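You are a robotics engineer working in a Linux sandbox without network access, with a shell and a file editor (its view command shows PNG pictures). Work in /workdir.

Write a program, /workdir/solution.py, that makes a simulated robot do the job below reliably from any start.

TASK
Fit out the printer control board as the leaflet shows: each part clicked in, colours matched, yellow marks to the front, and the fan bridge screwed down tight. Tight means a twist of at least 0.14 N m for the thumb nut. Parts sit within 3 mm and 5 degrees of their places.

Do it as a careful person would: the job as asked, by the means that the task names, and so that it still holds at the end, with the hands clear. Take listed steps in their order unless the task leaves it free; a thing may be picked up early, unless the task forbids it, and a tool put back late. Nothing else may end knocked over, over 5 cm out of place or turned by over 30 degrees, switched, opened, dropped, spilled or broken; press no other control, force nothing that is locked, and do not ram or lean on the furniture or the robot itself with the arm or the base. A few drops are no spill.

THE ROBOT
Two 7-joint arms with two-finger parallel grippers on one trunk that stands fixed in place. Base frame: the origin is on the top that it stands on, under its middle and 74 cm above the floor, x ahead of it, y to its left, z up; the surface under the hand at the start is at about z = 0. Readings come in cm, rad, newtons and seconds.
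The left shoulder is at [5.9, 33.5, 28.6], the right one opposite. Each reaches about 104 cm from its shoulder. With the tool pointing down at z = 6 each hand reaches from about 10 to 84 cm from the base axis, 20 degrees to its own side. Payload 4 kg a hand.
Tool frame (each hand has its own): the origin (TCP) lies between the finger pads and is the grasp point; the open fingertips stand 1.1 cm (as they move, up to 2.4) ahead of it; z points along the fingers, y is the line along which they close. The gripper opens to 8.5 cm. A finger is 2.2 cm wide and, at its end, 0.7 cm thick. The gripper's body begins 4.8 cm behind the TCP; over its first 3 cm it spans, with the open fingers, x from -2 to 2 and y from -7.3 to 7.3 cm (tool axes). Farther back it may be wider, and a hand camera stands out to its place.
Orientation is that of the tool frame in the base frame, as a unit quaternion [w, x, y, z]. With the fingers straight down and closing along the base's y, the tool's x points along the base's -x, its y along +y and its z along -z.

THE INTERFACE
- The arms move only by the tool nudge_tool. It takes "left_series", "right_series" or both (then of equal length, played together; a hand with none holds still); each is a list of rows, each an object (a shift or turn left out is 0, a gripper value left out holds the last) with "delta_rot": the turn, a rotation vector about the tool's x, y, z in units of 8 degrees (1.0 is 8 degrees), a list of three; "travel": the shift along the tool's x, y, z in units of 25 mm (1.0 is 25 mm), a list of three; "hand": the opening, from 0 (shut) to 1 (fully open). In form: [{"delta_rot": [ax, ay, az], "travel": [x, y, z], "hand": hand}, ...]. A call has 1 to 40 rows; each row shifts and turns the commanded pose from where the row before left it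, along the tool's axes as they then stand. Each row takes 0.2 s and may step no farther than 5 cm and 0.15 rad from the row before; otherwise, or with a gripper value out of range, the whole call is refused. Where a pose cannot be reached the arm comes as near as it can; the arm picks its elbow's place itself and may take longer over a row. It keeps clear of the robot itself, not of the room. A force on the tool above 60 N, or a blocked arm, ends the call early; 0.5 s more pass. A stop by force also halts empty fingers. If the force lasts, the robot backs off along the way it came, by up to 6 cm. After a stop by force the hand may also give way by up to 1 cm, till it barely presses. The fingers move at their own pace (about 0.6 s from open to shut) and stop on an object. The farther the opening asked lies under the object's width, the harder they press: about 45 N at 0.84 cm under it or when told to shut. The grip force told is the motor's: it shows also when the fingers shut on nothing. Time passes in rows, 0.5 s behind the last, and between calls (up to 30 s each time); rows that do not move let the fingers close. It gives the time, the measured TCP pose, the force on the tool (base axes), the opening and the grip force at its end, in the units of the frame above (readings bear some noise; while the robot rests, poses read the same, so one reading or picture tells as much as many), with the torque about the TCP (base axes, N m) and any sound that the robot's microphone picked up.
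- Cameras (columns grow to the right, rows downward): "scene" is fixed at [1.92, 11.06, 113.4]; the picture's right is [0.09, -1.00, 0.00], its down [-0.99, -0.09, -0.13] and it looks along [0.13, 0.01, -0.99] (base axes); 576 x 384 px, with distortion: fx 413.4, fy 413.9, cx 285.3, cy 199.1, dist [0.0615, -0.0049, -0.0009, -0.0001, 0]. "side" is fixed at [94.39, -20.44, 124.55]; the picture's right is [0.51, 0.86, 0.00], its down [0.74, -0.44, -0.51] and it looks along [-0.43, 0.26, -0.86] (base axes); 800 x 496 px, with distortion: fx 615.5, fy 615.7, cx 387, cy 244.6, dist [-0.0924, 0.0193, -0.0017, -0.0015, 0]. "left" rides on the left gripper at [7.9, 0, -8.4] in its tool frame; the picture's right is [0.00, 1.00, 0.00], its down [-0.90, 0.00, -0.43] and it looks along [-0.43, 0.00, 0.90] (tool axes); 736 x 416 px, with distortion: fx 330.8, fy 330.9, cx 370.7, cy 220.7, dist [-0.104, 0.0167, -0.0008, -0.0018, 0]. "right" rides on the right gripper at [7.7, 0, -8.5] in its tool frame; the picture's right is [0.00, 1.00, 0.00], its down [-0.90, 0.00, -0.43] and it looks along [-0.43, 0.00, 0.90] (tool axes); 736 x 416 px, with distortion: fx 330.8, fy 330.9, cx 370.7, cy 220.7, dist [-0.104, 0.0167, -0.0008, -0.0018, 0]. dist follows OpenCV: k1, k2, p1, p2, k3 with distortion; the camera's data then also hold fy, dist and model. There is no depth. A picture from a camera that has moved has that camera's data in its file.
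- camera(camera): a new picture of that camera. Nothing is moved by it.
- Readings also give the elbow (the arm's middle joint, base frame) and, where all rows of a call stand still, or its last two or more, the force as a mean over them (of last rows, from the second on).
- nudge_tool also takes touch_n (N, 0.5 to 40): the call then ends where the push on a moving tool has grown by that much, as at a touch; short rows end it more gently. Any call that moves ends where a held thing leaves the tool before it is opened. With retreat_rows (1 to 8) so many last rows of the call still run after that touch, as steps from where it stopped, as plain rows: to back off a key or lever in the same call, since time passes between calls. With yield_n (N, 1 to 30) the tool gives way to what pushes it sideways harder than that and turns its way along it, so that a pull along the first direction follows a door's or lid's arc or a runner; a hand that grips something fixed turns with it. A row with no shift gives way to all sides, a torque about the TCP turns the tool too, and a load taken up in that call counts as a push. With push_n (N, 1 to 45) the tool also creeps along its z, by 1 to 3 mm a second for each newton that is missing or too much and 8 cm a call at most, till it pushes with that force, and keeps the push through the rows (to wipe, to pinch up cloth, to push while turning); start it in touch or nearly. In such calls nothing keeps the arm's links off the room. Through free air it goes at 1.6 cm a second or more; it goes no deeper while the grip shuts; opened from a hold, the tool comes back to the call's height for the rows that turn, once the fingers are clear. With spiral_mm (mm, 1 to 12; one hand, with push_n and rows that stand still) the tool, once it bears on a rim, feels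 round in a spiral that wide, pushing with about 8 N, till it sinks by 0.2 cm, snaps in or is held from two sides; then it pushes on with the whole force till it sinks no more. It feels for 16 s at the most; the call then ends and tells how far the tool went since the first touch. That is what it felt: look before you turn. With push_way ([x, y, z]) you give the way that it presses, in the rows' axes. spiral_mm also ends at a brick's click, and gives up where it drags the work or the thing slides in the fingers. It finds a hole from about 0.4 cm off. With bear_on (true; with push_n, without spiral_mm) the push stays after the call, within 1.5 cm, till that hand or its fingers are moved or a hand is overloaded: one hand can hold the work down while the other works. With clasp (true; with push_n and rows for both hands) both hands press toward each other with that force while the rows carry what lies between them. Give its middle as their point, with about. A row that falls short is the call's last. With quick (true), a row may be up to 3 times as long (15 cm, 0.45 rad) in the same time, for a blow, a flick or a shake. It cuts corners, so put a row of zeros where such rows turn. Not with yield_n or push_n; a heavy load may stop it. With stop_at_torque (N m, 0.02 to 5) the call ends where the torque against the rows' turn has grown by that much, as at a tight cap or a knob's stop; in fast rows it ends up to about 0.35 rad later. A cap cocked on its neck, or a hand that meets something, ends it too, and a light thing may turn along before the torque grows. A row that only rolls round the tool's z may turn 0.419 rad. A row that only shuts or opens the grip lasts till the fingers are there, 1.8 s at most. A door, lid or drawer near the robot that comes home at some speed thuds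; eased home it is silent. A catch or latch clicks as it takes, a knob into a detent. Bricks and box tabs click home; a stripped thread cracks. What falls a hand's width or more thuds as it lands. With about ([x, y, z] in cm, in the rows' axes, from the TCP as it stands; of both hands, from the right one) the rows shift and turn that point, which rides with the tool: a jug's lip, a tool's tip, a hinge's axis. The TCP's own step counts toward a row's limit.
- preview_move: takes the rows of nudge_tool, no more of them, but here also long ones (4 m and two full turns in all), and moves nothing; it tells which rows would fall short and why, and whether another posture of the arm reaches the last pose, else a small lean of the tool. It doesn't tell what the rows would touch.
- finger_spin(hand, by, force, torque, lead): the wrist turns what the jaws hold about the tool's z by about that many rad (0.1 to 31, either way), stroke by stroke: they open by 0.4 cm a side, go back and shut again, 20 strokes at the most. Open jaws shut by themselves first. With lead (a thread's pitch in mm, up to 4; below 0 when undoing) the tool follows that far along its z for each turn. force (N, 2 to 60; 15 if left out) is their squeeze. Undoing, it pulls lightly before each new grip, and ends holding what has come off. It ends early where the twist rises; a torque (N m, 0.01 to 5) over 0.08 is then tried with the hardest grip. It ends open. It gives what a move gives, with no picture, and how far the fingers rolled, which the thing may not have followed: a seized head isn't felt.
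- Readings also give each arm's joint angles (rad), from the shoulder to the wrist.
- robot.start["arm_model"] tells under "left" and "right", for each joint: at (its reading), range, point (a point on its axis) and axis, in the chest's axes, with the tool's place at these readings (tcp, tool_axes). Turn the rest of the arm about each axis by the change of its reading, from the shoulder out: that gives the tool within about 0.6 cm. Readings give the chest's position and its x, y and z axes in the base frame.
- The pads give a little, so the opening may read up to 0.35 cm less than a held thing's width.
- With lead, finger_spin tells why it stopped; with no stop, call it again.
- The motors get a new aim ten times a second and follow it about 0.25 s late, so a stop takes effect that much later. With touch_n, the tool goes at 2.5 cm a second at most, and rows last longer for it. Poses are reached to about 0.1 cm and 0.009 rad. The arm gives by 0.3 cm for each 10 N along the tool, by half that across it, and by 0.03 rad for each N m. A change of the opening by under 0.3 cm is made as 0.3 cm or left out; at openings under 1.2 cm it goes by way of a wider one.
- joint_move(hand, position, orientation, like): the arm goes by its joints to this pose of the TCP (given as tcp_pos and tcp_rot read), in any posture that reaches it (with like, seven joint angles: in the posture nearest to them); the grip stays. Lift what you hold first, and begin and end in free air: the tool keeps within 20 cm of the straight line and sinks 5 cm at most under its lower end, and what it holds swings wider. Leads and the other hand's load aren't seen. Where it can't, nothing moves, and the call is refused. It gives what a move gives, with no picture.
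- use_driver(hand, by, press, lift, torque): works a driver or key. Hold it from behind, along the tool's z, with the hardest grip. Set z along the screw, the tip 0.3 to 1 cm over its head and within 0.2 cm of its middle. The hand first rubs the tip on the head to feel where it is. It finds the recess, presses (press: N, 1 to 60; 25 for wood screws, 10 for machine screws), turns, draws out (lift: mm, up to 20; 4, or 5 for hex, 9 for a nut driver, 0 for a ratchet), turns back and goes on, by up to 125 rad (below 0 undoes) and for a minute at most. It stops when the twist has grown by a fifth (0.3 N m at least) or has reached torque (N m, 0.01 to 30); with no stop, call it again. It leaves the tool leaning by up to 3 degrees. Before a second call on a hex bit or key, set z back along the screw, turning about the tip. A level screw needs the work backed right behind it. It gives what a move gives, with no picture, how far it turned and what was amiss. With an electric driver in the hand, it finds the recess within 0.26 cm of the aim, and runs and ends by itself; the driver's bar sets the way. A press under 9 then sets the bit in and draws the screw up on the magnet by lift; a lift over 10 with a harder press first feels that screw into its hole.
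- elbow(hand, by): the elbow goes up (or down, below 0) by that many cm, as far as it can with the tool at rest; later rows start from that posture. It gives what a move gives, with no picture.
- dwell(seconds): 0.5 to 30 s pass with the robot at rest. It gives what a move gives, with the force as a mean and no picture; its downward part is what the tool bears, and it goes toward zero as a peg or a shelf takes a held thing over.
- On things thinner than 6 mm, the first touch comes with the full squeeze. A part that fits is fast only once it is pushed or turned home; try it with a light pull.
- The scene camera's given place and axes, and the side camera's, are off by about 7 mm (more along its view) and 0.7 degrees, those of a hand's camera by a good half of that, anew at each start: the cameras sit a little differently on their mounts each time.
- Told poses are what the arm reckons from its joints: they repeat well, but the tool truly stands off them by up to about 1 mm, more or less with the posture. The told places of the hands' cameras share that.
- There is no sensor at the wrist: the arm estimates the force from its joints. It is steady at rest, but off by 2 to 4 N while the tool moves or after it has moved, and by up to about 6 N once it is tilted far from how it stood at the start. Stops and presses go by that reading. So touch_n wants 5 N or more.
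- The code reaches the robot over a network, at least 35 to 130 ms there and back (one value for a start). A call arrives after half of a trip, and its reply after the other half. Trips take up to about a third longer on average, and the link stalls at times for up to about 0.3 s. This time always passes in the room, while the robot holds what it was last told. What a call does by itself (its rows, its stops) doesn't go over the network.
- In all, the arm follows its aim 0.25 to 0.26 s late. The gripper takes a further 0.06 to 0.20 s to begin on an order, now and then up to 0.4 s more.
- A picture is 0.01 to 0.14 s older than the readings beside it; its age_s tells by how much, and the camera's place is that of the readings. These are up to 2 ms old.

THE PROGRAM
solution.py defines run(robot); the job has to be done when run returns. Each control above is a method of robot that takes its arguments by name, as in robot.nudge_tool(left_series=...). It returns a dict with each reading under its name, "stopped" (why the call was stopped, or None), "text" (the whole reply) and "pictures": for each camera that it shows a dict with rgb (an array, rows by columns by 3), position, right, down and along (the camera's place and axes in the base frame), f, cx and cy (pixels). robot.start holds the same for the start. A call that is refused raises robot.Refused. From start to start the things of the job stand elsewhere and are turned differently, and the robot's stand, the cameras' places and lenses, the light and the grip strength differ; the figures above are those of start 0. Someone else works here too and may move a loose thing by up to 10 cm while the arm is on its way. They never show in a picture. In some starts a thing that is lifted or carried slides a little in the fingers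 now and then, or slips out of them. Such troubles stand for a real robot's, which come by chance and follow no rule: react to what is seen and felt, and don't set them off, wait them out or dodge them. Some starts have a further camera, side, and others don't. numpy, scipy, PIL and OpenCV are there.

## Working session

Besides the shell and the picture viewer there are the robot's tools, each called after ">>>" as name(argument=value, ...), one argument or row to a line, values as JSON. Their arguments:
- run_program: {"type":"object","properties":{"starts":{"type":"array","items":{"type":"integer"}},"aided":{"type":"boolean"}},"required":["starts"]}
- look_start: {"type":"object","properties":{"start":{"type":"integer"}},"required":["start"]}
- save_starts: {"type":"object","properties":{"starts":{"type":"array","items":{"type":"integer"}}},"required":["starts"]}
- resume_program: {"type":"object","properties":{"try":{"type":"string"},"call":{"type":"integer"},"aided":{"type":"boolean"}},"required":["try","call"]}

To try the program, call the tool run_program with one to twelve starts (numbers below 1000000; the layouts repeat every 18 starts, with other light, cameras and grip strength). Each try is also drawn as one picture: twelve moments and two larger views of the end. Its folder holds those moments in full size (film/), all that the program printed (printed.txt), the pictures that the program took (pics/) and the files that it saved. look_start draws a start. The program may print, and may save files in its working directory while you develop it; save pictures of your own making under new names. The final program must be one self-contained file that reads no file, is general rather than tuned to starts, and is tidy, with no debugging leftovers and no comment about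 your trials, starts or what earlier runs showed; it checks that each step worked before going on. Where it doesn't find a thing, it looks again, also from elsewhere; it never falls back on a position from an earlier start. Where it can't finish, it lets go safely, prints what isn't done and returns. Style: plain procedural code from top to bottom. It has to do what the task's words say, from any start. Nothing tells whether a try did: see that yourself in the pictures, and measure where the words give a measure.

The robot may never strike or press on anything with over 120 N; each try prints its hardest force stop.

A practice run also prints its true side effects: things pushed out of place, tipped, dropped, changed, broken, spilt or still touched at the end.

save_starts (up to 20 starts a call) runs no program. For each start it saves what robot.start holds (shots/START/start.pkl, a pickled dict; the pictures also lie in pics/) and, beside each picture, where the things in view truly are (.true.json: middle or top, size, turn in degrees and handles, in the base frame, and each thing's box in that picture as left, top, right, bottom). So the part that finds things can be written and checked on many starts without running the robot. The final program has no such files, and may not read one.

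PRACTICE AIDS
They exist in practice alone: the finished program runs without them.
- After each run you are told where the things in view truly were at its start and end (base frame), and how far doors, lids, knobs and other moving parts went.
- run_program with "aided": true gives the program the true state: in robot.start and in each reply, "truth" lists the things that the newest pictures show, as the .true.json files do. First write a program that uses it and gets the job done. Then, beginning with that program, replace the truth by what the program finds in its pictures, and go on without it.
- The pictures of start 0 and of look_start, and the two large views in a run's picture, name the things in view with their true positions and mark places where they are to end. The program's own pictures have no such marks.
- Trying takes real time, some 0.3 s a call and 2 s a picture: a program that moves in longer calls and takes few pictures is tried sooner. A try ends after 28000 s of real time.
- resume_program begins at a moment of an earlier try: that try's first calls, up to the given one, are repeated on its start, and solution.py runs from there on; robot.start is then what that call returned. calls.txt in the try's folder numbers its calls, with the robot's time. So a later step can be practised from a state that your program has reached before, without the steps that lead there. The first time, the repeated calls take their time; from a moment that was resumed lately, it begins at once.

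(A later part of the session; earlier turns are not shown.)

```bash
sed -n 1560,2090p /workdir/solution.py
```

```text
                  box("vague", hand.points[0, 0] - 4, hand.points[0, 1], 0, 10, 4, 6)]
    unseen = shape([box("vague", 58, 0, 0, 26.5, 70, 200), box("vague", 0, 80, 0, 26.5, 50, 56),
                    box("vague", 0, 0, 0, 7, 50, 200)])
    mast = shape([box("vague", 0, 0, 0, 130, 6.5, 4)]), pose(turn(-12.3 * DEG * Y), (0, 0, 9))
    cell = Record(robot=robot, hands=hands, parts=make_parts(), table=(np.full(2, 100.0), pose()),
                  furniture={"trunk": (shape(trunk), pose()), "mast": mast}, clutter=[(unseen, pose())],
                  clicks=0, setbacks=0, random=np.random.default_rng(0))
    note_readings(cell, robot.start)
    for hand in hands:
        hand.camera = inverse(hand.tool) @ make_view(robot.start["pictures"][hand.name], hand.mount).told
    return cell


# ---------------------------------------------------------------- looking

SURVEY = [(38, 16), (13, 16), (16, 52), (46, 50), (36, 36)]
SECOND_SURVEY = [(26, 2), (4, 14), (6, 48), (28, 58), (54, 32), (24, 26)]


def take_view(cell, hand):
    view = make_view(note_readings(cell, cell.robot.camera(camera=hand.name))["pictures"][hand.name], hand.mount)
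    usual = np.median(hand.gains, 0) if hand.gains else table_gain(view.image, np.ones(3) / 255, 0.2)
    view.gain, other = table_gain(view.image, usual, 0.09), other_of(cell, hand)
    hand.gains.append(view.gain)
    view.tool = hand.tool = view.told @ inverse(hand.camera)
    view.hand = hand.name
    view.hiders = [(finger_shape(h.gap), h.tool) for h in (hand, other)] + arm_shapes(hand)[:2] + arm_shapes(other)
    return view


def aim_camera(hand, point, distance, rots):
    """Tool poses with the given orientations that put a point on the camera's axis."""
    return pose(rots, point - (rots @ (hand.camera[:3, 3] + distance * hand.camera[:3, 2])))


def leaning(rolls, leans):
    """Orientations of a tool that points down, turned about the vertical and leaning about its own y."""
    return np.array([turn(roll * Z) @ DOWN @ turn(lean * Y) for roll in rolls for lean in leans])


def survey(cell, spots):
    """Pictures from high above the spots, each hand on its own side."""
    views = []
    for hand in cell.hands:
        for x, y in spots:
            targets = aim_camera(hand, np.array([x, hand.side * y, 0.0]), 42, leaning([0, np.pi], [25 * DEG]))
            go_to_best(cell, [(hand, targets, 0)])
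            views.append(take_view(cell, hand))
    return views


def map_of(cell, views, margin=-1.0):
    return table_map(views, known_things(cell)) * (within_table(cell.table, GRID) > margin)[..., None]


def inspect_board(cell, board):
    """Close pictures of the board from three sides with each hand."""
    views = []
    for hand in cell.hands:
        for roll, lean in ((0, 0), (90, 15), (-90, -5)):
            rolls = np.arctan2(board[1, 1], board[0, 1]) + roll * DEG + np.array([0, 0.3, -0.3])
            targets = aim_camera(hand, board[:3, 3], 21, leaning(rolls, [lean * DEG]))
            if go_to_best(cell, [(hand, targets, [0, 1, 1])])[0]:
                views.append(take_view(cell, hand))
    return views


def find_furniture(cell, views):
    """Add the leaflet, the parts holder, the fan bridge and its rest to what is known."""
    foot, agreement = find_leaflet(views, map_of(cell, views, 0.0), cell.board)
    cell.furniture.update(leaflet=(LEAFLET, foot @ LEAFLET_LEAN), foot=(LEAFLET_FOOT, foot),
                          edge=beyond_table(cell.table))
    evidence_map = map_of(cell, views, 0.0)
    off_leaflet = distance_to(LEAFLET_FOOT, carry(inverse(foot), GRID.reshape(-1, 3))).reshape(GRID.shape[:2]) > 3
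    frames = stamp(layer(evidence_map, "white") * off_leaflet, HOLDER, "white", HALF_TURN, 3)
    frame, agreement = best_level_fit(HOLDER, frames + [half_turned(f) for f in frames], views, known_things(cell))
    if agreement > 0.3:
        cell.furniture["holder"] = HOLDER, frame
    bridge = part_named(cell, "fan bridge")
    fit = locate_bridge(bridge.thing, views, evidence_map, known_things(cell))
    if fit and fit.colours > 1:
        bridge.frame = fit.frame
        frame = find_rest(views, evidence_map, fit.frame, known_things(cell))
        if frame is not None:
            cell.furniture["rest"] = REST, frame


def part_named(cell, name):
    return next(part for part in cell.parts if part.name == name)


def find_missing(cell, views):
    """Look in the views for every part whose place is not known."""
    evidence_map, bridge = map_of(cell, views), part_named(cell, "fan bridge")
    if bridge.frame is None:
        fit = locate_bridge(bridge.thing, views, evidence_map, known_things(cell))
        bridge.frame = fit.frame if fit and fit.colours > 1 else None
    missing = [part for part in cell.parts if part.frame is None and part is not bridge]
    find_parts(missing, views, evidence_map, known_things(cell), cell.table)


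def note_clutter(cell, views):
    cell.clutter = find_clutter(views, map_of(cell, views, 2.0), known_things(cell))


def study_table(cell):
    """Find the board and all else on the table, and set the cameras right. False if there is no board."""
    views = []
    for spots in (SURVEY, SECOND_SURVEY):
        views += survey(cell, spots)
        evidence_map = table_map(views, known_things(cell))
        cell.table = table_outline(evidence_map)
        board = find_board(views, evidence_map * (within_table(cell.table, GRID) > 0)[..., None])
        if board is not None:
            break
    else:
        return False
    cell.furniture["board"] = BOARD, board
    note_clutter(cell, views)
    foot = find_leaflet(views, evidence_map, board)[0]
    cell.clutter += [(LEAFLET, foot @ shift(y=-2) @ LEAFLET_LEAN), (LEAFLET_FOOT, foot)]
    cell.board = calibrate(cell.hands, views + inspect_board(cell, board), board)
    cell.furniture["board"] = BOARD, cell.board
    find_furniture(cell, views)
    find_missing(cell, views)
    if any(part.frame is None for part in cell.parts):
        views += survey(cell, SECOND_SURVEY)
        find_missing(cell, views)
    note_clutter(cell, views)
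    return True


def look_at(cell, point, distances):
    """Two close views of a point, taken side by side, and the hand that took them.

    The more setbacks there have been, the more it varies from where it looks."""
    options, things = [], obstacles(cell)
    for hand in cell.hands:
        balls = hand_balls(hand.gap)
        for distance, charge in zip(distances, (0, 4, 8)):
            targets = aim_camera(hand, point, distance, leaning(np.arange(8) * np.pi / 4, np.array([0, 15, -15]) * DEG))
            free = np.minimum(*(room_clearance(things, carry(targets @ shift(y=y), balls[:, :3]), balls[:, 3])
                                for y in (-5.5, 5.5))) > 1.5
            if free.any():
                costs = charge + (hand.side * point[1] < -5) * 3 + cell.random.uniform(0, cell.setbacks, free.sum())
                options.append((hand, targets[free] @ shift(y=-5.5), costs))
    hand, target = go_to_best(cell, options)
    if hand is None:
        return None, []
    views = [take_view(cell, hand)]
    for step in (shift(y=11), shift(y=-7, z=-3), shift(x=6, z=-3)):
        if len(views) == 1 and go_near(cell, hand, target @ step):
            views.append(take_view(cell, hand))
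    return hand, views


def search_for(cell, part):
    """Look for a part that is not where it was: around that place first, then all over the table."""
    views = []
    if part.last_place is not None:
        views += look_at(cell, part.last_place, (28, 35, 42))[1]
    if views and is_nut(part):
        loose = shift(z=THREAD) @ seats(cell, part)[0]
        fit = locate_part(part.thing, views, carry(loose, middle_of(part.thing)), 0.5, known_things(cell), loose)
        if is_convincing(fit):
            part.frame = fit.frame
            return
    for spots in ([], SURVEY, SECOND_SURVEY):
        views += survey(cell, spots)
        if views:
            find_missing(cell, views)
        if part.frame is not None:
            return
    if part.name != "fan bridge":
        find_parts([part], views, map_of(cell, views), known_things(cell), cell.table, eager=True)


# ---------------------------------------------------------------- planning grips

PAD_HALF = 1.1
BETWEEN_HANDS = 0.25
HOVER = 1.2  # how far a part is held above its socket or stud while the hand looks
WATCHING = shift(y=5, z=-5)  # from where a hand first looks at a part that it is to take over


def profile(thing, axis):
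    """The thing seen along an axis: the cells of its outline, where it begins and ends in each, and a cell's area."""
    step = 0.06 + np.linalg.norm(np.subtract(*bounds(thing))) / 250
    plane = turn_onto(Z, axis)[:, :2].T
    ends = corners_of(thing) @ plane.T
    lines = [np.arange(low + step / 3, high, step) for low, high in zip(ends.min(0), ends.max(0))]
    cells = np.stack(np.meshgrid(*lines), -1).reshape(-1, 2) @ plane
    near, far = (side * (cast(thing, cells - 30 * side * axis, np.tile(side * axis, (len(cells), 1)))[0] - 30)
                 for side in (1, -1))
    inside = np.isfinite(near)
    return cells[inside], near[inside], far[inside], step ** 2


def sample_grips(thing, axis, ways):
    """Grips that close along an axis of the thing and come in one of the ways.

    For each: the tool's pose in the thing's frame, the width, the size of the patch of contact, how far it is
    off the pads' middle, and how far the fingertips reach past its beginning."""
    cells, near, far, area = profile(thing, axis)
    grips = []
    for way in ways:
        across = np.cross(axis, way)
        u, v = cells @ across, cells @ way
        depths = np.arange(v.min() + 0.25, min(v.max() + 0.5, v.min() + 3), 0.06)
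        for side in middle_of(thing) @ across + np.arange(-12, 13) * max(0.14, np.ptp(u) / 64):
            swept = (np.abs(u - side) < PAD_HALF + 0.18) & (v < depths[:, None] + 0.12)
            low, high = np.where(swept, near, 99).min(1), np.where(swept, far, -99).max(1)
            touch = (np.abs(u - side) < PAD_HALF - 0.08) & (v < depths[:, None] - 0.05) & \
                (near < low[:, None] + 0.07) & (far > high[:, None] - 0.07)
            count = touch.sum(1)
            keep = (count * area > 0.06) & (high - low > 0.3) & (high - low < FULL_GAP - 1.5)
            width, middle = (high - low)[keep], (high + low)[keep] / 2
            at = side * across + np.outer(depths[keep] - finger_tip(width), way) + np.outer(middle, axis)
            grips.append((pose(np.stack([across, axis, way], 1), at), width, np.sqrt(count[keep] * area),
                          (touch[keep] @ u) / count[keep] - side, depths[keep] - np.where(touch[keep], v, 99).min(1)))
    return [np.concatenate(column) for column in zip(*grips)]


def join_grips(samples):
    """Samples as one record, each grip with the hand either way round."""
    tools, width, hold, off, bite = (np.concatenate(column) for column in zip(*samples))
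    return Record(tools=np.r_[tools, half_turned(tools)], width=np.tile(width, 2), hold=np.tile(hold, 2),
                  off=np.abs(np.tile(off, 2)), bite=np.tile(bite, 2))


def select(grips, which):
    return Record(**{name: column[which] for name, column in vars(grips).items()})


def jaw_axes(thing):
    return yaws(4, np.pi)[:, :, 0] if is_ring(thing) else np.array([X, Y])


def hand_clearance(tools, gaps, things, table=True):
    """The room that the hand has in each pose, with its own opening."""
    clear, gaps = np.zeros(len(tools)), np.round(gaps, 1)
    for gap in np.unique(gaps):
        balls = hand_balls(gap)
        clear[gaps == gap] = room_clearance(things, carry(tools[gaps == gap], balls[:, :3]), balls[:, 3], table, 0.4)
    return clear


def tip_corners(tools, widths):
    """The corners of the fingertips in each pose."""
    signs = np.array(list(itertools.product((-1, 1), (-1, 1), (0, 0.7))))
    x, y = np.tile(signs[:, 0] * PAD_HALF, (len(tools), 1)), signs[:, 1] * (widths[:, None] / 2 + signs[:, 2])
    return carry(tools, np.stack([x, y, finger_tip(widths)[:, None] + 0 * x], -1))


def upright(tool):
    """The nearest orientation in which a tool points straight down."""
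    return turn_onto(tool[:3, 2], -Z) @ tool[:3, :3]


def is_nut(part):
    return "nut" in part.name


def on_studs(part):
    return any(word in part.name for word in ("spacer", "bridge", "nut"))


def entry_height(part):
    """How far above its seat a part is when it first meets its socket or stud."""
    return STUD_TOP - part.place[2, 3] if on_studs(part) else -bounds(part.thing)[0][2]


def seats(cell, part):
    """The poses in which the part counts as fitted."""
    return cell.board @ part.place @ part.turns


def most_lean(part):
    """How far the hand may lean while it fits a part."""
    return (5 if is_nut(part) else 20) * DEG


def fitting_room(cell, part, tools, widths):
    """For each grip and seat, the room that the hand has when it lets go there; -9 if it leans too far."""
    goals = seats(cell, part)[None] @ tools[:, None]
    steep = goals[..., 2, 2] < -np.cos(most_lean(part))
    room, things = np.full(steep.shape, -9.0), obstacles(cell, part)
    widths = np.broadcast_to(widths[:, None], steep.shape)[steep]
    room[steep] = np.minimum(*(hand_clearance(goals[steep], widths + more, things) for more in (0, 0.9)))
    return room


def seat_postures(cell, hand, part, tools, widths, least):
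    """The ways in which a hand can fit a part with some grips: the grip's index, the seat, the posture, the room."""
    room = fitting_room(cell, part, tools, widths)
    grip, seat = np.nonzero(room > least)
    goals = seats(cell, part)[seat] @ tools[grip]
    pressing = np.array([pose(upright(goal), goal[:3, 3]) for goal in goals]).reshape(-1, 4, 4)
    runs = np.stack([shift(z=entry_height(part) + HOVER) @ goals, goals, pressing], 1)
    index, joints = reaches(hand, runs, obstacles(cell, part), HAND_BALLS, 0.5)
    return Record(grip=grip[index], seat=seats(cell, part)[seat[index]], joints=joints, room=room[grip, seat][index])


def top_grips(thing, axes):
    """Firm grips from straight above (or below, where that is the same) on the middle of a thing's upper end."""
    grips = join_grips([sample_grips(thing, axis, [-Z, Z] if is_reversible(thing) else [-Z]) for axis in axes])
    grips.value = 3 * np.minimum(grips.hold, 0.9) + 2 * np.minimum(grips.bite, 0.35) + \
        np.minimum(grips.bite, 0.9) - grips.off
    return select(grips, (grips.off < 0.15) & (grips.hold > 0.3) & (grips.bite < 1.5))


def fitting_grips(cell, hand, part, grips):
    """Of some grips, the best one in each direction with which a hand can fit the part."""
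    room = fitting_room(cell, part, grips.tools, grips.width).max(1, initial=-9)
    grips.value = grips.value + 2 * np.minimum(room, 0.3)
    grips = select(grips, room > 0.12)
    grips = select(grips, best_of_each(np.c_[directions(grips), grips.bite > 0.55], grips.value))
    grips = select(grips, np.unique(seat_postures(cell, hand, part, grips.tools, grips.width, 0.12).grip))
    return select(grips, best_of_each(directions(grips), grips.value)[:3])


def can_fit(cell, hand, part):
    """Whether a hand gets to a part's place with the part taken from above."""
    grips = top_grips(part.thing, [X] if is_ring(part.thing) else [X, Y])
    return len(fitting_grips(cell, hand, part, select(grips, grips.bite < 0.75)).value) > 0


def free_top(thing, tools, widths):
    """How much of the thing's upper end each grip leaves for the other hand."""
    low, high = bounds(thing)
    heights, ways = tip_corners(tools, widths)[..., 2], tools[:, 2, 2]
    free = np.where(ways > -0.12, high[2] - heights.max(1) + 2 * np.minimum(ways, 0), 0)
    if is_reversible(thing):
        free = np.maximum(free, np.where(ways < 0.12, heights.min(1) - low[2] - 2 * np.maximum(ways, 0), 0))
    return free


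def best_of_each(groups, values, count=1):
    """The indices of the highest values in each group, the highest first."""
    if not len(values):
        return np.zeros(0, int)
    group = np.unique(groups, axis=0, return_inverse=True)[1].ravel()
    order = np.lexsort((-values, group))
    chosen = order[np.arange(len(order)) - np.searchsorted(group[order], group[order]) < count]
    return chosen[np.argsort(-values[chosen])]


def directions(grips):
    return (grips.tools[:, :3, 1:3].reshape(-1, 6) * 20).round()


def grips_from_above(thing, frame):
    """Grips on a thing where it lies that close about level and come from above, straight or leaning."""
    down, samples = -frame[2, :3], []
    for axis in np.r_[jaw_axes(thing), [Z]]:
        if abs(axis @ down) < 0.75:
            steep, side = unit(down - (axis @ down) * axis), np.cross(Z, axis)
            square = [way for way in (Z, -Z, side, -side) if way @ steep > 0.5 and abs(way @ axis) < 0.01]
            leans = np.array([0, 13, -13, 27, -27, 42, -42, 55, -55]) * DEG
            samples.append(sample_grips(thing, axis, square + list(turn(np.outer(leans, axis)) @ steep)))
    return join_grips(samples)


def picking_grips(cell, part):
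    """Collision-free grips on a part where it lies, with the opening to come in with and a value each.

    Further values tell what a grip is good for: to fit the part directly, to pass it on, to stand it upright."""
    thing, frame = part.thing, part.frame
    grips = grips_from_above(thing, frame)
    apart = [(distance_to(t, carry(inverse(f), centre_of(part)[None]))[0], t, f) for t, f in obstacles(cell, part)]
    things, close = ([(t, f) for distance, t, f in apart if distance < limit] for limit in (22, 4))
    tips = room_clearance(close, tip_corners(frame @ grips.tools, grips.width), np.zeros(8))
    lean = np.arccos(np.clip(-(frame @ grips.tools)[:, 2, 2], -1, 1))
    free = free_top(thing, grips.tools, grips.width) - BETWEEN_HANDS
    steep = np.abs(grips.tools[:, 2, 2]) if is_reversible(thing) else -grips.tools[:, 2, 2]
    grips.value = 2.5 * np.minimum(grips.hold, 0.55) + 0.7 * np.minimum(grips.hold, 1.1) - 0.9 * lean ** 2 - \
        0.1 * grips.off + 1.5 * np.minimum(tips, 0.12) + 3 * np.minimum(grips.bite - 0.35, 0) + \
        0.5 * np.minimum(grips.bite, 0.85) - 0.2 * np.maximum(np.abs(grips.tools[:, 0, 3]) - 1.7, 0)
    grips.direct = (5 - 4 * np.sqrt(1 - np.minimum(steep, 1)) - 0.6 * grips.off) * \
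        (steep > np.cos(most_lean(part))) * (on_studs(part) | (grips.bite > 0.36))
    grips.passing = (free > 0.4) * (1 + 1.6 * np.minimum(free, 0.85) - 0.6 * np.maximum(lean - 0.5, 0) +
                                    0.3 * (grips.tools[:, 2, 0] < 0))
    grips.standing = 0.8 * (steep > np.cos(55 * DEG)) * (resting_ways(thing)[:, 2].min() < -0.99)
    grips = select(grips, (tips > 0.05) & (lean < 62 * DEG))
    if not is_ring(thing):
        fits = grips.direct > 0
        corners = tip_corners(part.place @ grips.tools[fits], grips.width[fits])
        grips.direct[fits] *= room_clearance([(BOARD, pose())], corners, np.zeros(8), False) > 0.14
    bins, kept = np.c_[directions(grips), (grips.tools[:, :3, 3] / 0.28).round()], []
    for bonus in (1, grips.direct, grips.passing):
        values = (grips.value + bonus + 9) * (bonus > 0)
        spread = best_of_each(bins, values)
        spread = spread[values[spread] > 0]
        kept.append(spread[best_of_each(directions(grips)[spread], values[spread], 8)])
    grips = select(grips, np.unique(np.concatenate(kept)))
    tools = frame @ grips.tools
    wide, narrow = (np.minimum.reduce([hand_clearance(tools @ shift(z=-back), grips.width + more, things, False)
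                                       for back in (0, 1.2, 2.5)]) for more in (1.1, 0.5))
    grips.opening = grips.width + np.where(wide > 0.12, 1.1, 0.5)
    room = np.minimum(np.where(wide > 0.12, wide, narrow), hand_clearance(tools, grips.width, things, False))
    balls = hand_balls(FULL_GAP)
    off_trunk = room_clearance([cell.furniture["trunk"]], carry(tools, balls[:, :3]), balls[:, 3], False, 3.0)
    grips.value += 0.8 * np.minimum(room, 0.4) - 0.4 * (wide <= 0.12) + 0.5 * off_trunk
    return select(grips, (room > 0.04) & (hand_clearance(tools, grips.opening, []) > 0.04))


def plan_pick(cell, part, favourite):
    """The best ways to pick a part up, as (hand, posture before the grip, tool in the part's frame, width, opening)."""
    grips, choices = picking_grips(cell, part), []
    for tool in part.failed_grips:
        grips.value -= 2.0 * (angle_between(grips.tools[:, :3, :3], tool[:3, :3]) < 0.3)
    fits = np.flatnonzero(grips.direct > 0)
    fits = fits[fitting_room(cell, part, grips.tools[fits], grips.width[fits]).max(1, initial=-9) > 0.1]
    fits = fits[best_of_each(directions(grips)[fits], (grips.value + grips.direct)[fits])][:24]
    for hand in cell.hands:
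        direct = np.zeros(len(grips.value), bool)
        direct[fits[seat_postures(cell, hand, part, grips.tools[fits], grips.width[fits], 0.1).grip]] = True
        use = np.maximum.reduce([grips.direct * direct, grips.passing * can_fit(cell, other_of(cell, hand), part),
                                 grips.standing])
        values = grips.value + use - 2 * part.set_downs * (use <= 0)
        best = best_of_each(directions(grips), values)
        tools = part.frame @ grips.tools[best]
        index, joints = reaches(hand, np.stack([tools @ shift(z=-3), tools], 1), obstacles(cell, part), HAND_BALLS, 0.3)
        index = best[index]
        values = values[index] - 0.06 * effort(cell, hand, joints) - 0.3 * (hand is not favourite)
        values += 0.04 * min(hand.side * part.frame[1, 3] + 10, 0) + cell.random.uniform(0, 0.2 * cell.setbacks)
        choices += [(values[k], hand, joints[k], grips.tools[index[k]], grips.width[index[k]], grips.opening[index[k]])
                    for k in best_of_each(index, values)[:4]]
    choices.sort(key=lambda choice: -choice[0])
    return [choice[1:] for choice in choices]


def shoving_runs(part, way, length, on_top):
    """Tool poses above the start, at the start, midway and at the end of a shove, for many ways to hold the hand.

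    The shut fingertips either push the part from behind or, less surely, bear on its top and drag it."""
    hull = carry(part.frame, hull_points(part.thing))
    rots = leaning(np.arange(12) * np.pi / 6, np.array([0, 13, -13, 27, -27, 45, -45]) * DEG)
    tips = tip_corners(pose(rots), np.zeros(len(rots)))
    if on_top:
        lowest = tips[..., 2] < tips[..., 2].min(1, keepdims=True) + 0.01
        above = centre_of(part) + 9 * Z
        top = above - cast(part.thing, carry(inverse(part.frame), above), -part.frame[2:3, :3])[0].clip(0, 9) * Z
        starts = top + 0.2 * Z - (tips * lowest[..., None]).sum(1) / lowest.sum(1, keepdims=True)
    else:
        behind = ((hull - centre_of(part)) @ way).min() - np.ptp(tips @ way, axis=1) / 2 - 0.5
        starts = centre_of(part) - tips.mean(1) + np.outer(behind, way)
        starts[:, 2] = hull[:, 2].min() + 0.18 - tips[..., 2].min(1)
    return pose(rots[:, None], starts[:, None] + [3 * Z, 0 * Z, length / 2 * way, length * way])


def shoving_goals(cell, part):
    """The best few shifts of a part over the table, as (value, way, length); only a short one may graze something."""
    things, hull = obstacles(cell, part), carry(part.frame, hull_points(part.thing)) + 0.2 * Z
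    grips = grips_from_above(part.thing, part.frame)
    tips = tip_corners(part.frame @ grips.tools, grips.width)[..., 2].min(1)
    grips = select(grips, (tips > 0.05) & ((part.frame @ grips.tools)[:, 2, 2] < -0.85))
    values = np.minimum(grips.hold, 0.6) - 0.1 * grips.bite - 0.1 * grips.off
    grips = select(grips, best_of_each(directions(grips), values))
    level = unit(part.frame[:3, np.abs(part.frame[2, :2]).argmin()] * [1, 1, 0])
    needed, goals = min(room_clearance(things, hull[None], np.zeros(len(hull)))[0] - 0.1, 0.1), []
    for way, length in itertools.product(yaws(16) @ level, (1.2, 3, 6, 10, 20)):
        goal, steps = centre_of(part) + length * way, pose(at=np.outer(np.linspace(0, length, 11)[1:], way))
        room = room_clearance(things, carry(steps, hull), np.zeros(len(hull)))
        blocked = (np.minimum.accumulate(room) < needed).mean()
        if blocked < (0.7 if length < 2 else 0.01) and \
                within_table(cell.table, goal) > min(6, within_table(cell.table, centre_of(part))):
            low, high = room_clearance(things, goal + np.array([[0.5 * Z], [10 * Z]]), np.zeros(1), False, 12.0)
            free = hand_clearance(steps[-1] @ part.frame @ grips.tools, grips.width + 0.5, things, False) > 0.1
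            goals.append((min(low, 4) + 0.6 * high - 0.15 * length + min(free.sum(), 3) - 15 * blocked, way, length))
    return sorted(goals, key=lambda goal: -goal[0])[:30]


def plan_shove(cell, part):
    """The best ways to move a part toward the open, as (hand, posture, tool poses, whether on its top)."""
    things, balls = obstacles(cell, part), hand_balls(0.0)
    tips, options, choices = balls[balls[:, 2] > 0], [], []
    for (value, way, length), on_top in itertools.product(shoving_goals(cell, part), (False, True)):
        runs, steps = shoving_runs(part, way, length, on_top), pose(at=np.outer(np.arange(1, length), way))
        room = np.min([room_clearance(things + [(part.thing, part.frame)] * (k < 2), carry(runs[:, k], balls[:, :3]),
                                      balls[:, 3], False, 1.0) for k in range(4)] +
                      [room_clearance(things, carry(step @ runs[:, 1], tips[:, :3]), tips[:, 3], False, 1.0)
                       for step in steps], 0)
        values = value + 2 * room - 1.5 * runs[:, 0, 2, 2] - 4 * on_top
        options += [(values[k], runs[k], on_top) for k in np.flatnonzero(room > 0.1)]
    if not options:
        return []
    values, runs, on_top = map(np.array, zip(*sorted(options, key=lambda option: -option[0])[:150]))
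    for hand in cell.hands:
        index, joints = reaches(hand, runs, things, HAND_BALLS, 0.5)
        worths = values[index] - 0.06 * effort(cell, hand, joints)
        worths += cell.random.uniform(0, 0.2 * cell.setbacks, len(index))
        choices += [(worths[k], hand, joints[k], runs[index[k]], on_top[index[k]])
                    for k in best_of_each(index, worths)[:4]]
    return [choice[1:] for choice in sorted(choices, key=lambda choice: -choice[0])]


def taking_grips(cell, giver):
    """The best few grips in which the other hand can take a held part and fit it."""
    part, given = giver.held, inverse(giver.held.in_hand)
    grips = top_grips(part.thing, [unit(given[:3, 1] * [1, 1, 0] + 1e-6 * X)] if is_ring(part.thing) else [X, Y])
    fingers = [(finger_shape(giver.gap), given)]
    apart = np.minimum(*(hand_clearance(grips.tools, grips.width + more, fingers, False) for more in (0, 1.2)))
    grips.value += 2 * apart + 0.6 * (grips.tools[:, :3, 0] @ given[:3, 2] < -0.5)
    return fitting_grips(cell, other_of(cell, giver), part, select(grips, apart > BETWEEN_HANDS - 0.03))


def plan_hand_over(cell, giver):
    """The best ways for the other hand to take a part by its top.

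    Each is the part's pose, the taker's tool in the part's frame, the width, and the two postures."""
    taker, given = other_of(cell, giver), inverse(giver.held.in_hand)
    holding = hand_balls(giver.gap, load_of(giver))
    grips, things, choices = taking_grips(cell, giver), obstacles(cell), []
    spots, ends = open_spots(cell, 0.0, 6), [giver.tool[:3, 3], seats(cell, giver.held)[0, :3, 3]]
    detours = 0.25 * np.arange(len(spots)) + 0.05 * np.linalg.norm(spots[:, None] - ends, axis=2).sum(1)
    options = itertools.product(zip(grips.tools, grips.width, grips.value), (7, 12, 19, 27))
    for (tool, width, value), height in sorted(options, key=lambda option: option[1] > 15):
        balls = hand_balls(width + 1.2)
        bodies = carry(tool, balls[:, :3])[None], balls[:, 3], carry(given, HAND_BALLS[:, :3])[None], HAND_BALLS[:, 3]
        if len(choices) > 4 or ball_clearance(*bodies)[0] < 0.5:
            continue
        between = unit(given[:3, 2] + tool[:3, 2] - 0.05 * given[:3, 0])
        hinge = unit(np.cross(between, tool[:3, 2]))
        rots = (yaws(12)[:, None] @ turn_onto(between, -Z) @ turn(np.outer([0, 0.3, -0.3], hinge))).reshape(-1, 3, 3)
        rots = rots[taker.side * (rots @ (given[:3, 2] - tool[:3, 2]))[:, 1] > 0.2]
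        frames = pose(rots, spots[:, None] + height * Z - rots @ given[:3, 3]).reshape(-1, 4, 4)
        first, giving = reaches(giver, frames[:, None] @ given @ np.array([pose(), shift(z=-4)]), things, holding, 2)
        usable = np.unique(first)
        runs = frames[usable, None] @ tool @ np.array([WATCHING, pose()])
        second, taking = reaches(taker, runs, things, balls, 2)
```

```bash
sed -n 2090,2610p /workdir/solution.py
```

```text
        second, taking = reaches(taker, runs, things, balls, 2)
        pairs = np.argwhere(first[:, None] == usable[second])
        costs = effort(cell, giver, giving)[pairs[:, 0]] + effort(cell, taker, taking)[pairs[:, 1]]
        seated = seat_postures(cell, taker, giver.held, tool[None], np.array([width]), 0.12).joints
        costs += 1.5 * np.linalg.norm(taking[:, None] - seated, axis=2).min(1, initial=9)[pairs[:, 1]]
        costs += (detours + 3 * hazard(cell, spots + height * Z))[first[pairs[:, 0]] // max(len(rots), 1)]
        for k in np.argsort(costs)[:25]:
            a, b = pairs[k]
            arms = arm_balls(giver, giving[a], HAND_BALLS[:2]) + arm_balls(taker, taking[b], HAND_BALLS[:2])
            if ball_clearance(*arms)[0] > 4:
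                choices.append((0.15 * costs[k] - value, frames[first[a]], tool, width, giving[a], taking[b]))
    choices.sort(key=lambda choice: choice[0])
    return [choice[1:] for choice in choices[:5]]


def open_spots(cell, height, count):
    """Places over the table between the arms, well apart, the ones with most room around them first."""
    spots = GRID[::6, ::6].reshape(-1, 3)
    apart = np.array([np.linalg.norm((spots - hand.points[0])[:, :2], axis=1) for hand in cell.hands])
    in_reach = (apart.min(0) > 26) & (apart.max(0) < 72) & (spots[:, 0] > 20)
    spots = spots[in_reach & (within_table(cell.table, spots) > 10)]
    room = np.minimum.reduce([distance_to(t, carry(inverse(f), spots)) for t, f in obstacles(cell)])
    tall = np.minimum.reduce([distance_to(t, carry(inverse(f), spots + 18 * Z)) for t, f in obstacles(cell)])
    values = np.minimum(room, 6) + 0.6 * np.minimum(tall, 17) - 0.03 * np.abs(spots[:, 1])
    values -= hazard(cell, spots + 10 * Z)
    chosen = []
    for spot in spots[np.argsort(-values)]:
        if len(chosen) < count and all(np.linalg.norm(spot - other) > 11 for other in chosen):
            chosen.append(spot)
    return np.array(chosen) * [1, 1, 0] + height * Z


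# ---------------------------------------------------------------- handling parts

def squared_up(thing, frame):
    """A ring's pose with its x level; other poses as they are."""
    if not is_ring(thing):
        return frame
    axis = frame[:3, 2]
    level = unit(np.cross(Z if abs(axis[2]) < 0.999 else Y, axis))
    rot = np.stack([level, np.cross(axis, level), axis], 1)
    return pose(rot, carry(frame, middle_of(thing)) - rot @ middle_of(thing))


def is_convincing(fit):
    return fit is not None and min(fit.colours, fit.edges) > 0.2 and fit.colours + 2 * fit.edges > 1.7


def look_for(cell, part):
    """Find a part anew from close by, or forget its place if it is not there. Gives the hand that looked."""
    centre = centre_of(part)
    hand, views = look_at(cell, centre, (19, 25, 33))
    known, fit = known_things(cell, part), None
    if views and part.name == "fan bridge":
        fit = locate_bridge(part.thing, views, table_map(views, known), known)
    elif views:
        fit = locate_part(part.thing, views, centre, 0.7, known, part.frame)
    if is_convincing(fit):
        part.frame = squared_up(part.thing, fit.frame)
    else:
        part.ruled_out += [centre] if views else []
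        forget(part, centre)
    return hand


def closeups_of(thing, frame, views, known, more):
    radius = np.linalg.norm(np.subtract(*bounds(thing))) / 2 + more
    return [evidence(view, carry(frame, middle_of(thing)), radius, known) for view in views]


def refit(thing, frame, views, closeups, known, spread, axes):
    """A fit close to a known pose."""
    return judge(thing, *fit_edges(thing, frame, views, (6, 4, 2, 2), edge_step(thing), spread, axes, known), closeups)


def moved_like(thing, frame, fit, share=1.0):
    """The shift that takes a thing's middle from a pose to that of a fit, or a share of it."""
    return pose(at=share * (carry(fit.frame, middle_of(thing)) - carry(frame, middle_of(thing))))


def grip(cell, hand, width):
    """Shut the fingers; whether they stop on something of about that width."""
    set_gap(cell, hand, 0)
    return max(width - 0.4, 0.15) < hand.gap < width + 0.3


def let_go(cell, hand, more):
    hand.held = None
    set_gap(cell, hand, hand.gap + more)


def close_in(cell, hand, target):
    """Bring the open fingers round a part from just behind; whether they get there without meeting anything."""
    slide(cell, hand, target @ shift(z=-2.4), target @ shift(z=-1.6), step=1.2)
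    if slide(cell, hand, target, step=0.3, touch_n=9)["stopped"]:
        slide(cell, hand, hand.tool @ shift(z=-0.1))
        return is_near(hand.tool, target, 0.3, 0.05)
    settle(cell, hand, target)
    return True


def shove(cell, part):
    """Push or drag a part that cannot be gripped where it lies a little way toward the open."""
    for hand, posture, (above, start, _, end), on_top in plan_shove(cell, part):
        set_gap(cell, hand, 0)
        if go(cell, hand, posture, above, onward=[start, end]) and not rows_fall_short(cell, hand, [start, end]):
            way, met = (end - start)[:3, 3], slide(cell, hand, start, step=0.4, touch_n=9)["stopped"]
            if on_top:
                push_down(cell, hand, 6)
                slide(cell, hand, pose(at=way) @ hand.tool, step=0.5, push_n=6, push_way=(-hand.tool[2, :3]).tolist())
            elif not met:
                slide(cell, hand, end, step=0.5, touch_n=10)
            moved = max((hand.tool - start)[:3, 3] @ unit(way) - (0 if on_top else 0.5), 0)
            part.frame, part.failed_grips = pose(at=moved * unit(way)) @ part.frame, []
            slide(cell, hand, shift(z=3) @ hand.tool @ shift(z=-0.5), step=1.0)
            return


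def pick_up(cell, part):
    """Look at a part, grip it and lift it."""
    looker = look_for(cell, part)
    if part.frame is None:
        return
    for hand, posture, tool, width, opening in plan_pick(cell, part, looker):
        target = part.frame @ tool
        part.failed_grips.append(tool)
        set_gap(cell, hand, opening)
        if go(cell, hand, posture, target @ shift(z=-3), onward=[target]) and not rows_fall_short(cell, hand, [target]):
            break
    else:
        shove(cell, part)
        return
    views, known = [take_view(cell, hand)], known_things(cell, part)
    fit = refit(part.thing, part.frame, views, closeups_of(part.thing, part.frame, views, known, 0.8), known,
                [0.3, 0.3, 0.005, 0.003, 0.003, 0.05], np.eye(3))
    target = moved_like(part.thing, part.frame, fit) @ target
    if fit.colours < 2 and not is_convincing(fit):
        return
    if close_in(cell, hand, target) and grip(cell, hand, width):
        hand.held, part.in_hand, part.failed_picks = part, inverse(hand.tool) @ target @ inverse(tool), 0
        part.in_hand[1, 3], part.misses = inverse(tool)[1, 3], 0 if abs(hand.gap - width) < 0.22 else 4
        if is_on_stud(part, part.frame, seats(cell, part)[0]):
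            return
        lift = entry_height(part) + 1.5 if np.linalg.norm((seats(cell, part)[0] - part.frame)[:2, 3]) < 1 else 0
        slide(cell, hand, shift(z=1.2) @ hand.tool, shift(z=max(lift, 4)) @ hand.tool, step=0.7)
        see_in_hand(cell, hand)
    else:
        set_gap(cell, hand, max(opening, hand.gap + 0.5))
        slide(cell, hand, target @ shift(z=-3))


def locate_held(part, tool, views, known, slack):
    """The best fit of a held part, which may have slid between the pads or have its yellow mark on another side.

    The slack is how far the views' cameras may be off from the hand that holds it."""
    thing, in_hand, marked = part.thing, part.in_hand, len(part.turns) == 1
    middle = middle_of(thing)
    closeups = closeups_of(thing, tool @ in_hand, views, known, 1.5)
    for closeup in closeups:
        closeup.gain = np.maximum(closeup.gain, 0.6 * closeup.gain[:, [BLACK]])
    usual = surface_of(thing)[2].sum(1).mean() * sum(c.weight * c.share for c in closeups) + 1e-6

    def charge(frames):
        apart = np.linalg.norm(carry(frames, middle[None])[:, 0] - carry(in_hand, middle), axis=1)
        return 0.4 * apart ** 2 + 2 * angle_between(frames[:, :3, :3], in_hand[:3, :3]) ** 2

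    def refined(frame, depth, pitch, bonus):
        spread = np.array([0.15, 0.02, depth, 0.005, pitch, 0.005]) + slack * np.repeat([1, 0.04], 3)
        fit = refit(thing, frame, views, closeups, known, spread, tool[:3, :3])
        fit.bonus = bonus
        fit.value += bonus + (0.5 * max(mark_seen(thing, fit.frame, views), 0) if marked else 0)
        return fit

    slid = climb(lambda frames: region_score(thing, tool @ frames, closeups)[0] / usual - charge(frames),
                 np.tile(in_hand, (4, 1, 1)), middle, [0.3, 0, 0.3, 0, 0.2, 0], 1)[0][:1]
    fits = [refined(tool @ in_hand, 0.02, 0.01, 0.7), refined(tool @ slid[0], 0.1, 0.05, -charge(slid)[0])]
    fit, turns = max(fits, key=lambda f: f.value), pose(yaws(4 if slack else 2)[1:])
    fits += [refined(frame, 0.02, 0.01, fit.bonus - 0.7) for frame in fit.frame @ turns if marked]
    fit = max(fits, key=lambda f: f.value)
    return fit


def see_in_hand(cell, hand):
    """Take a view and find in it how the held part sits between the fingers."""
    part, view = hand.held, take_view(cell, hand)
    fit = locate_held(part, hand.tool, [view], known_things(cell), 0.0)
    if fit.colours > 0.3 and fit.edges > 0.3:
        part.in_hand = inverse(hand.tool) @ fit.frame


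def hand_over(cell, giver):
    """Pass a part to the other hand, which takes it by its top. False if there is no way to do so."""
    part, taker = giver.held, other_of(cell, giver)
    for frame, tool, width, giving, taking in plan_hand_over(cell, giver):
        if go(cell, giver, giving, frame @ inverse(part.in_hand)):
            set_gap(cell, taker, width + 2.5)
            if go(cell, taker, taking, frame @ tool @ WATCHING, onward=[frame @ tool], may_shoo=False):
                break
    else:
        return False
    views, frame = [take_view(cell, taker)], giver.tool @ part.in_hand
    slide(cell, taker, frame @ tool @ shift(z=-2.8))
    views.append(take_view(cell, taker))
    fit = locate_held(part, giver.tool, views, known_things(cell), 0.25)
    if not is_like(part.thing, fit.frame, frame, 0.45, 0.12):
        part.in_hand, part.misses = inverse(giver.tool) @ fit.frame, part.misses + 1
        slide(cell, taker, taker.tool @ shift(z=-4))
        return True
    target = moved_like(part.thing, frame, fit, 0.55) @ frame @ tool
    set_gap(cell, taker, width + 1.2)
    if close_in(cell, taker, target) and grip(cell, taker, width):
        let_go(cell, giver, max(np.ptp(corners_of(part.thing) @ part.in_hand[1, :3]) - giver.gap, 0) + 1.2)
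        taker.held, part.in_hand = part, inverse(taker.tool) @ target @ inverse(tool)
        part.in_hand[1, 3] = inverse(tool)[1, 3]
        slide(cell, giver, giver.tool @ shift(z=-5), step=1.0)
        see_in_hand(cell, taker)
    else:
        part.misses += 2
        set_gap(cell, taker, max(width, taker.gap) + 1.2)
        slide(cell, taker, target @ shift(z=-6))
    return True


def set_down(cell, hand):
    """Put the held part on a free spot of the table, as nearly upright as the grip allows."""
    part, things = hand.held, obstacles(cell)
    tool, balls, options = inverse(part.in_hand), hand_balls(hand.gap + 0.9), []
    spots = open_spots(cell, 0.0, 5)
    for way in resting_ways(part.thing):
        rots = yaws(8) @ turn_onto(way, -Z)
        if tool[:3, 2] @ way > np.cos(58 * DEG):
            frames = pose(rots, spots[:, None] + (corners_of(part.thing) @ way).max() * Z).reshape(-1, 4, 4)
            sunk = max(0.0, 0.1 - hand_clearance(frames[:1] @ tool, np.array([hand.gap]), [])[0])
            targets = shift(z=sunk) @ frames @ tool
            free = room_clearance(things, carry(targets, balls[:, :3]), balls[:, 3], False) > 1
            upright = abs(way[2]) if is_reversible(part.thing) else -way[2]
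            options.append((hand, shift(z=3) @ targets[free], 4 * (1 - upright) + 30 * sunk))
    if go_to_best(cell, [option for option in options if len(option[1])])[0]:
        slide(cell, hand, shift(z=-3.1) @ hand.tool, step=0.3, touch_n=7)
    else:
        slide(cell, hand, shift(z=-hand.tool[2, 3]) @ hand.tool, step=0.4, touch_n=7)
    part.frame, part.failed_grips, part.set_downs = hand.tool @ part.in_hand, [], part.set_downs + 1
    let_go(cell, hand, 1.2)
    slide(cell, hand, hand.tool @ shift(z=-4), step=1.0)


# ---------------------------------------------------------------- fitting parts

THREAD = 0.55  # how far a nut is screwed down from where it meets the thread
PITCH = 1.0  # mm
FULL_TURN = 38.0  # about the turn that takes a nut all the way down
TIGHT = 0.2  # N m, with a margin over the 0.14 that is asked


def ways_to_seat(cell, hand):
    return seat_postures(cell, hand, hand.held, inverse(hand.held.in_hand)[None], np.array([hand.gap]), 0)


def carry_to_seat(cell, hand):
    """Bring the held part above its place. Gives the seat's pose on the board, or None."""
    ways, above = ways_to_seat(cell, hand), shift(z=entry_height(hand.held) + HOVER)
    for k in np.argsort(effort(cell, hand, ways.joints) - 4 * ways.room)[:5]:
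        goal = ways.seat[k] @ inverse(hand.held.in_hand)
        if go(cell, hand, ways.joints[k], above @ goal, onward=[goal]) and not rows_fall_short(cell, hand, [goal]):
            return inverse(cell.board) @ ways.seat[k]
    return None


def see_board(cell, hand):
    """The board's pose as a new view from the hand has it, which takes out the arm's own small error there."""
    view = take_view(cell, hand)
    known = [(p.thing, p.frame) for p in cell.parts if p.fitted]
    known += [(hand.held.thing, view.tool @ hand.held.in_hand)] if hand.held else []
    spread = (0.3, 0.3, 0.01, 1e-4, 1e-4, 0.01)
    frame, matches = fit_edges(BOARD, cell.board, [view], (5, 3, 2), 0.3, spread, known=known)
    return frame if edge_agreement(matches, frame) > 0.3 else cell.board


def push_down(cell, hand, force, **options):
    """Push straight down with a force for a second or so. Gives how far the tool has sunk."""
    before = hand.tool[2, 3]
    play(cell, hand, [{}] * 5, push_n=force, push_way=(-hand.tool[2, :3]).tolist(), **options)
    return before - hand.tool[2, 3]


def bare_spot(cell, hand, seat):
    """The nearest pose, turned like the seat, in which the held part stands on the bare board; or None."""
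    part, things = hand.held, obstacles(cell)
    places = np.stack(np.meshgrid(np.arange(-104, 105) / 10, np.arange(-64, 65) / 10, [0.0]), -1)[:, :, 0]
    columns = carry(cell.board, places.reshape(-1, 1, 3) + np.outer([0.05, 1.15], Z))
    bare = (room_clearance(things, columns, np.zeros(2), False, 0.1) > 0.01).reshape(places.shape[:2])
    footprint = np.ones(2 * np.round(10 * bounds(part.thing)[1][1::-1] + 3).astype(int) + 1)
    margin = cv2.distanceTransform(cv2.erode(bare.astype(np.uint8), footprint, borderValue=0), cv2.DIST_L2, 3) / 10
    frames = pose(seat[:3, :3], carry(cell.board, places[margin > 0] + entry_height(part) * Z))
    costs = np.linalg.norm((frames - seat)[:, :3, 3], axis=1) - 10 * np.minimum(margin[margin > 0], 0.35)
    frames = frames[best_of_each(np.round(frames[:, :2, 3]), -costs)]
    tools = frames @ inverse(part.in_hand)
    free = np.flatnonzero(hand_clearance(tools, np.full(len(tools), hand.gap), things) > 0.15)
    return next((frames[k] for k in free[:6] if not rows_fall_short(cell, hand, tools[k, None])), None)


def gauge(cell, hand, seat):
    """Touch the bare board with the held part, to feel how far it stands out of the fingers.

    The hand's camera has told on which line of sight the part is; the touch tells where on that line.
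    False if the part cannot be sitting in the fingers as it seemed to."""
    part, spot = hand.held, bare_spot(cell, hand, seat)
    if spot is None:
        return True
    start, touch = hand.tool, spot @ inverse(part.in_hand)
    over = [pose(tool[:3, :3], [*tool[:2, 3], touch[2, 3] + STUD_TOP + 0.6]) for tool in (start, touch)]
    slide(cell, hand, *over, shift(z=1.0) @ touch, shift(z=0.4) @ touch)
    push_down(cell, hand, 8)
    sight = carry(hand.tool @ part.in_hand, bounds(part.thing)[1][2] / 2 * Z) - carry(hand.tool, hand.camera[:3, 3])
    shorter = touch[2, 3] - hand.tool[2, 3]
    part.in_hand = pose(at=shorter * sight @ hand.tool[:3, :3] / sight[2]) @ part.in_hand
    slide(cell, hand, *over[::-1], shift(z=max(-shorter, 0)) @ start)
    return abs(shorter) < 0.55


def press_home(cell, hand, part, seat, clicks):
    """Press on the middle of a part that stands in its socket, with the shut fingertips, till it has clicked in."""
    target = pose(upright(hand.tool), carry(seat, (bounds(part.thing)[1][2] + finger_tip(0)) * Z))
    slide(cell, hand, shift(z=entry_height(part) + 1.0) @ target)
    set_gap(cell, hand, 0)
    slide(cell, hand, shift(z=-0.2) @ target, step=0.3, touch_n=8)
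    for force in (20, 30, 40):
        push_down(cell, hand, force)
        if cell.clicks > clicks:
            break
    slide(cell, hand, shift(z=4) @ target)


def click_in(cell, hand, part, seat):
    """Push a held part into its socket, feeling round for it if it bears on the rim, and press it home."""
    clicks, goal = cell.clicks, seat @ inverse(part.in_hand)
    in_slot = goal[2, 3] + entry_height(part) - 0.09
    stands_alone = "driver" in part.name or "processor" in part.name
    push_down(cell, hand, 7)
    if hand.tool[2, 3] > in_slot:
        push_down(cell, hand, 13, spiral_mm=2.5)
    for force in (13, 19) if stands_alone else (13, 19, 26, 33):
        if cell.clicks == clicks and hand.tool[2, 3] < in_slot:
            push_down(cell, hand, force)
    moved = (hand.tool - goal)[:3, 3]
    across = seat[:3, :3] @ across_slots(part)
    part.aside = -np.sign(moved @ across) * cell.random.uniform(0.03, 0.15) * across
    if cell.clicks > clicks or (stands_alone and moved[2] < 0.25 and np.linalg.norm(moved[:2]) < 0.3):
        let_go(cell, hand, 0.9)
        slide(cell, hand, shift(z=3) @ hand.tool, step=1.0)
        press_home(cell, hand, part, seat, clicks)
        part.fitted = cell.clicks > clicks


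def slip_on(cell, hand, part, seat):
    """Let a held spacer or the bridge down over the studs, feeling round for them if it bears on their tops."""
    goal = seat @ inverse(part.in_hand)
    slide(cell, hand, shift(z=-0.5) @ goal, step=0.4, touch_n=6)
    if hand.tool[2, 3] - goal[2, 3] > 0.25:
        push_down(cell, hand, 10, spiral_mm=4)
    height = hand.tool[2, 3] - goal[2, 3]
    if height < 0.6:
        let_go(cell, hand, 0.9)
        slide(cell, hand, shift(z=entry_height(part) + 1) @ hand.tool, step=1.0)
        part.fitted = is_in_place(cell, hand, part, seat, abs(height) < 0.25)


def is_in_place(cell, hand, part, seat, felt):
    """Whether a new view from the hand shows the part at its seat; less will do where it has been felt there."""
    views, known = [take_view(cell, hand)], known_things(cell, part)
    fit = refit(part.thing, seat, views, closeups_of(part.thing, seat, views, known, 0.8), known,
                [0.3, 0.3, 0.02, 0.01, 0.01, 0.02], np.eye(3))
    if felt:
        return fit.colours > 0 or fit.edges > 0.5
    return is_convincing(fit) and is_like(part.thing, fit.frame, seat, 0.4, 0.1)


def roll_room(hand):
    """How far the wrist can still turn the tool about its z."""
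    if hand.axes[6] @ hand.home[:3, 2] > 0:
        return hand.limits[1, 6] - hand.joints[6]
    return hand.joints[6] - hand.limits[0, 6]


def tighten(cell, hand):
    """Turn a nut till its twist rises to that of a tight one twice running. Gives the turn up to each such rise."""
    rolled, rises, running = 0.0, [], 0
    for _ in range(10):
        angle = 1.5 if running or (rises and rolled > 0.8 * FULL_TURN) else 4 * np.pi
        squeeze = min(20 + 10 * (len(rises) - running), 40)
        reply = note_readings(cell, cell.robot.finger_spin(
            hand=hand.name, by=angle, force=squeeze, torque=TIGHT, lead=PITCH))
        rolled += reply.get("fingers rolled", 0.0)
        running = running + 1 if "torque asked" in str(reply["stopped"]) else 0
        rises += [rolled] if running else []
        if running == 2 or rolled > 1.3 * FULL_TURN:
            break
    return rises


def is_on_stud(part, frame, seat):
    """Whether a part is a nut that sits on its stud in this pose; from there it cannot simply be lifted."""
    offset = (frame - seat)[:3, 3]
    return is_nut(part) and frame[2, 2] > 0.95 and np.linalg.norm(offset[:2]) < 0.6 and offset[2] < THREAD + 0.55


def screw_down(cell, hand, part, seat):
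    """Take a held nut that sits on its stud anew from straight above, and turn it till it is tight."""
    centred = pose(upright(hand.tool), carry(hand.tool @ part.in_hand, (0.45 + finger_tip(hand.gap)) * Z))
    let_go(cell, hand, 0.9)
    slide(cell, hand, centred, centred @ pose(turn(min(roll_room(hand) - 1.5, 0) * Z)), step=0.5)
    rises = []
    if grip(cell, hand, 2 * bounds(part.thing)[1][0]):
        play(cell, hand, [{"delta_rot": [0, 0, 1]}] * 7, push_n=5)
        rises = tighten(cell, hand)
    set_gap(cell, hand, 3.2)
    slide(cell, hand, shift(z=3) @ hand.tool, step=1.0)
    part.fitted = bool(rises) and (rises[-1] > 0.7 * FULL_TURN or is_in_place(cell, hand, part, seat, False))
    part.frame, part.failed_grips = seat, []


def screw_on(cell, hand, part, seat):
    """Set a held nut on its stud, feeling round for the stud if it bears on its top, and screw it down."""
    goal = seat @ inverse(part.in_hand)
    slide(cell, hand, shift(z=0.2) @ goal, step=0.2, touch_n=6)
    push_down(cell, hand, 7)
    if hand.tool[2, 3] - goal[2, 3] > THREAD + 0.15:
        push_down(cell, hand, 8, spiral_mm=3)
    if hand.tool[2, 3] - goal[2, 3] < THREAD + 0.25 and is_on_stud(part, hand.tool @ part.in_hand, seat):
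        screw_down(cell, hand, part, seat)


def across_slots(part):
    """The direction, in a part's frame, in which its pins are thin."""
    lowest = part.thing.half[(part.thing.middle - part.thing.half)[:, 2].argmin()]
    return X if lowest[0] < lowest[1] else Y


def put_in(cell, hand):
    """Set the held part into its place and make it fast. If it doesn't go in, lift it off and look at it again."""
    part = hand.held
    place = carry_to_seat(cell, hand)
    seat = None if place is None else see_board(cell, hand) @ place
    if seat is None or not (on_studs(part) or gauge(cell, hand, seat)):
        part.misses += 4
        return
    above = pose(at=part.aside + (entry_height(part) + 0.3) * Z) @ seat @ inverse(part.in_hand)
    part.misses += 2
    if not slide(cell, hand, shift(z=0.5) @ above, above, step=0.3, touch_n=8)["stopped"]:
        settle(cell, hand, above)
    (screw_on if is_nut(part) else slip_on if on_studs(part) else click_in)(cell, hand, part, seat)
    if hand.held is None:
        part.frame = cell.board @ place
    else:
        slide(cell, hand, shift(z=1.2) @ above, step=0.5)
        go_to_best(cell, [(hand, pose(hand.tool[:3, :3], open_spots(cell, 6.0, 4)), 0)])
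        see_in_hand(cell, hand)


def doubt_place(part):
    """What cannot be picked up may be something else: have the part searched for all over the table again."""
    part.ruled_out.append(centre_of(part))
    part.failed_picks = 0
    forget(part, None)


def fit_part(cell, part):
    """Take the next step that a part needs, whatever has become of it, till it is fitted."""
    searches = 0
    for step in range(36):
        hand = next((h for h in cell.hands if h.held is part), None)
        cell.setbacks = max(step - 2, 0)
        try:
            if hand is None and part.frame is None:
                searches += 1
                if searches > 6:
                    break
                search_for(cell, part)
            elif hand is None and part.failed_picks >= 4:
                doubt_place(part)
            elif hand is None:
                part.failed_picks += 1
                pick_up(cell, part)
            elif is_on_stud(part, hand.tool @ part.in_hand, seats(cell, part)[0]):
                screw_down(cell, hand, part, seats(cell, part)[0])
            elif part.misses > 3:
                set_down(cell, hand)
            elif len(ways_to_seat(cell, hand).grip):
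                put_in(cell, hand)
            elif not hand_over(cell, hand):
                set_down(cell, hand)
        except (Slipped, cell.robot.Refused) as trouble:
            continue
        if part.fitted:
            break
    return part.fitted


# ---------------------------------------------------------------- the job

def stand_clear(cell):
    """Put down whatever is still held and lift both hands well away from the work."""
    for hand in cell.hands:
        try:
            if hand.held is not None:
                set_down(cell, hand)
        except Slipped:
            pass
        spots = np.array([hand.tool[:3, 3] * [1, 1, 0] + [0, hand.side * y, 30] for y in (0, 10, 20)])
        go_to_best(cell, [(hand, pose(upright(hand.tool), spots), 0)])


def run(robot):
    cell = make_cell(robot)
    if study_table(cell):
        for part in cell.parts:
            if not fit_part(cell, part):
                break
    stand_clear(cell)
    undone = [part.name for part in cell.parts if not part.fitted]
    print("Not fitted: " + ", ".join(undone) if undone else "All parts are fitted and both nuts are tight.")
```

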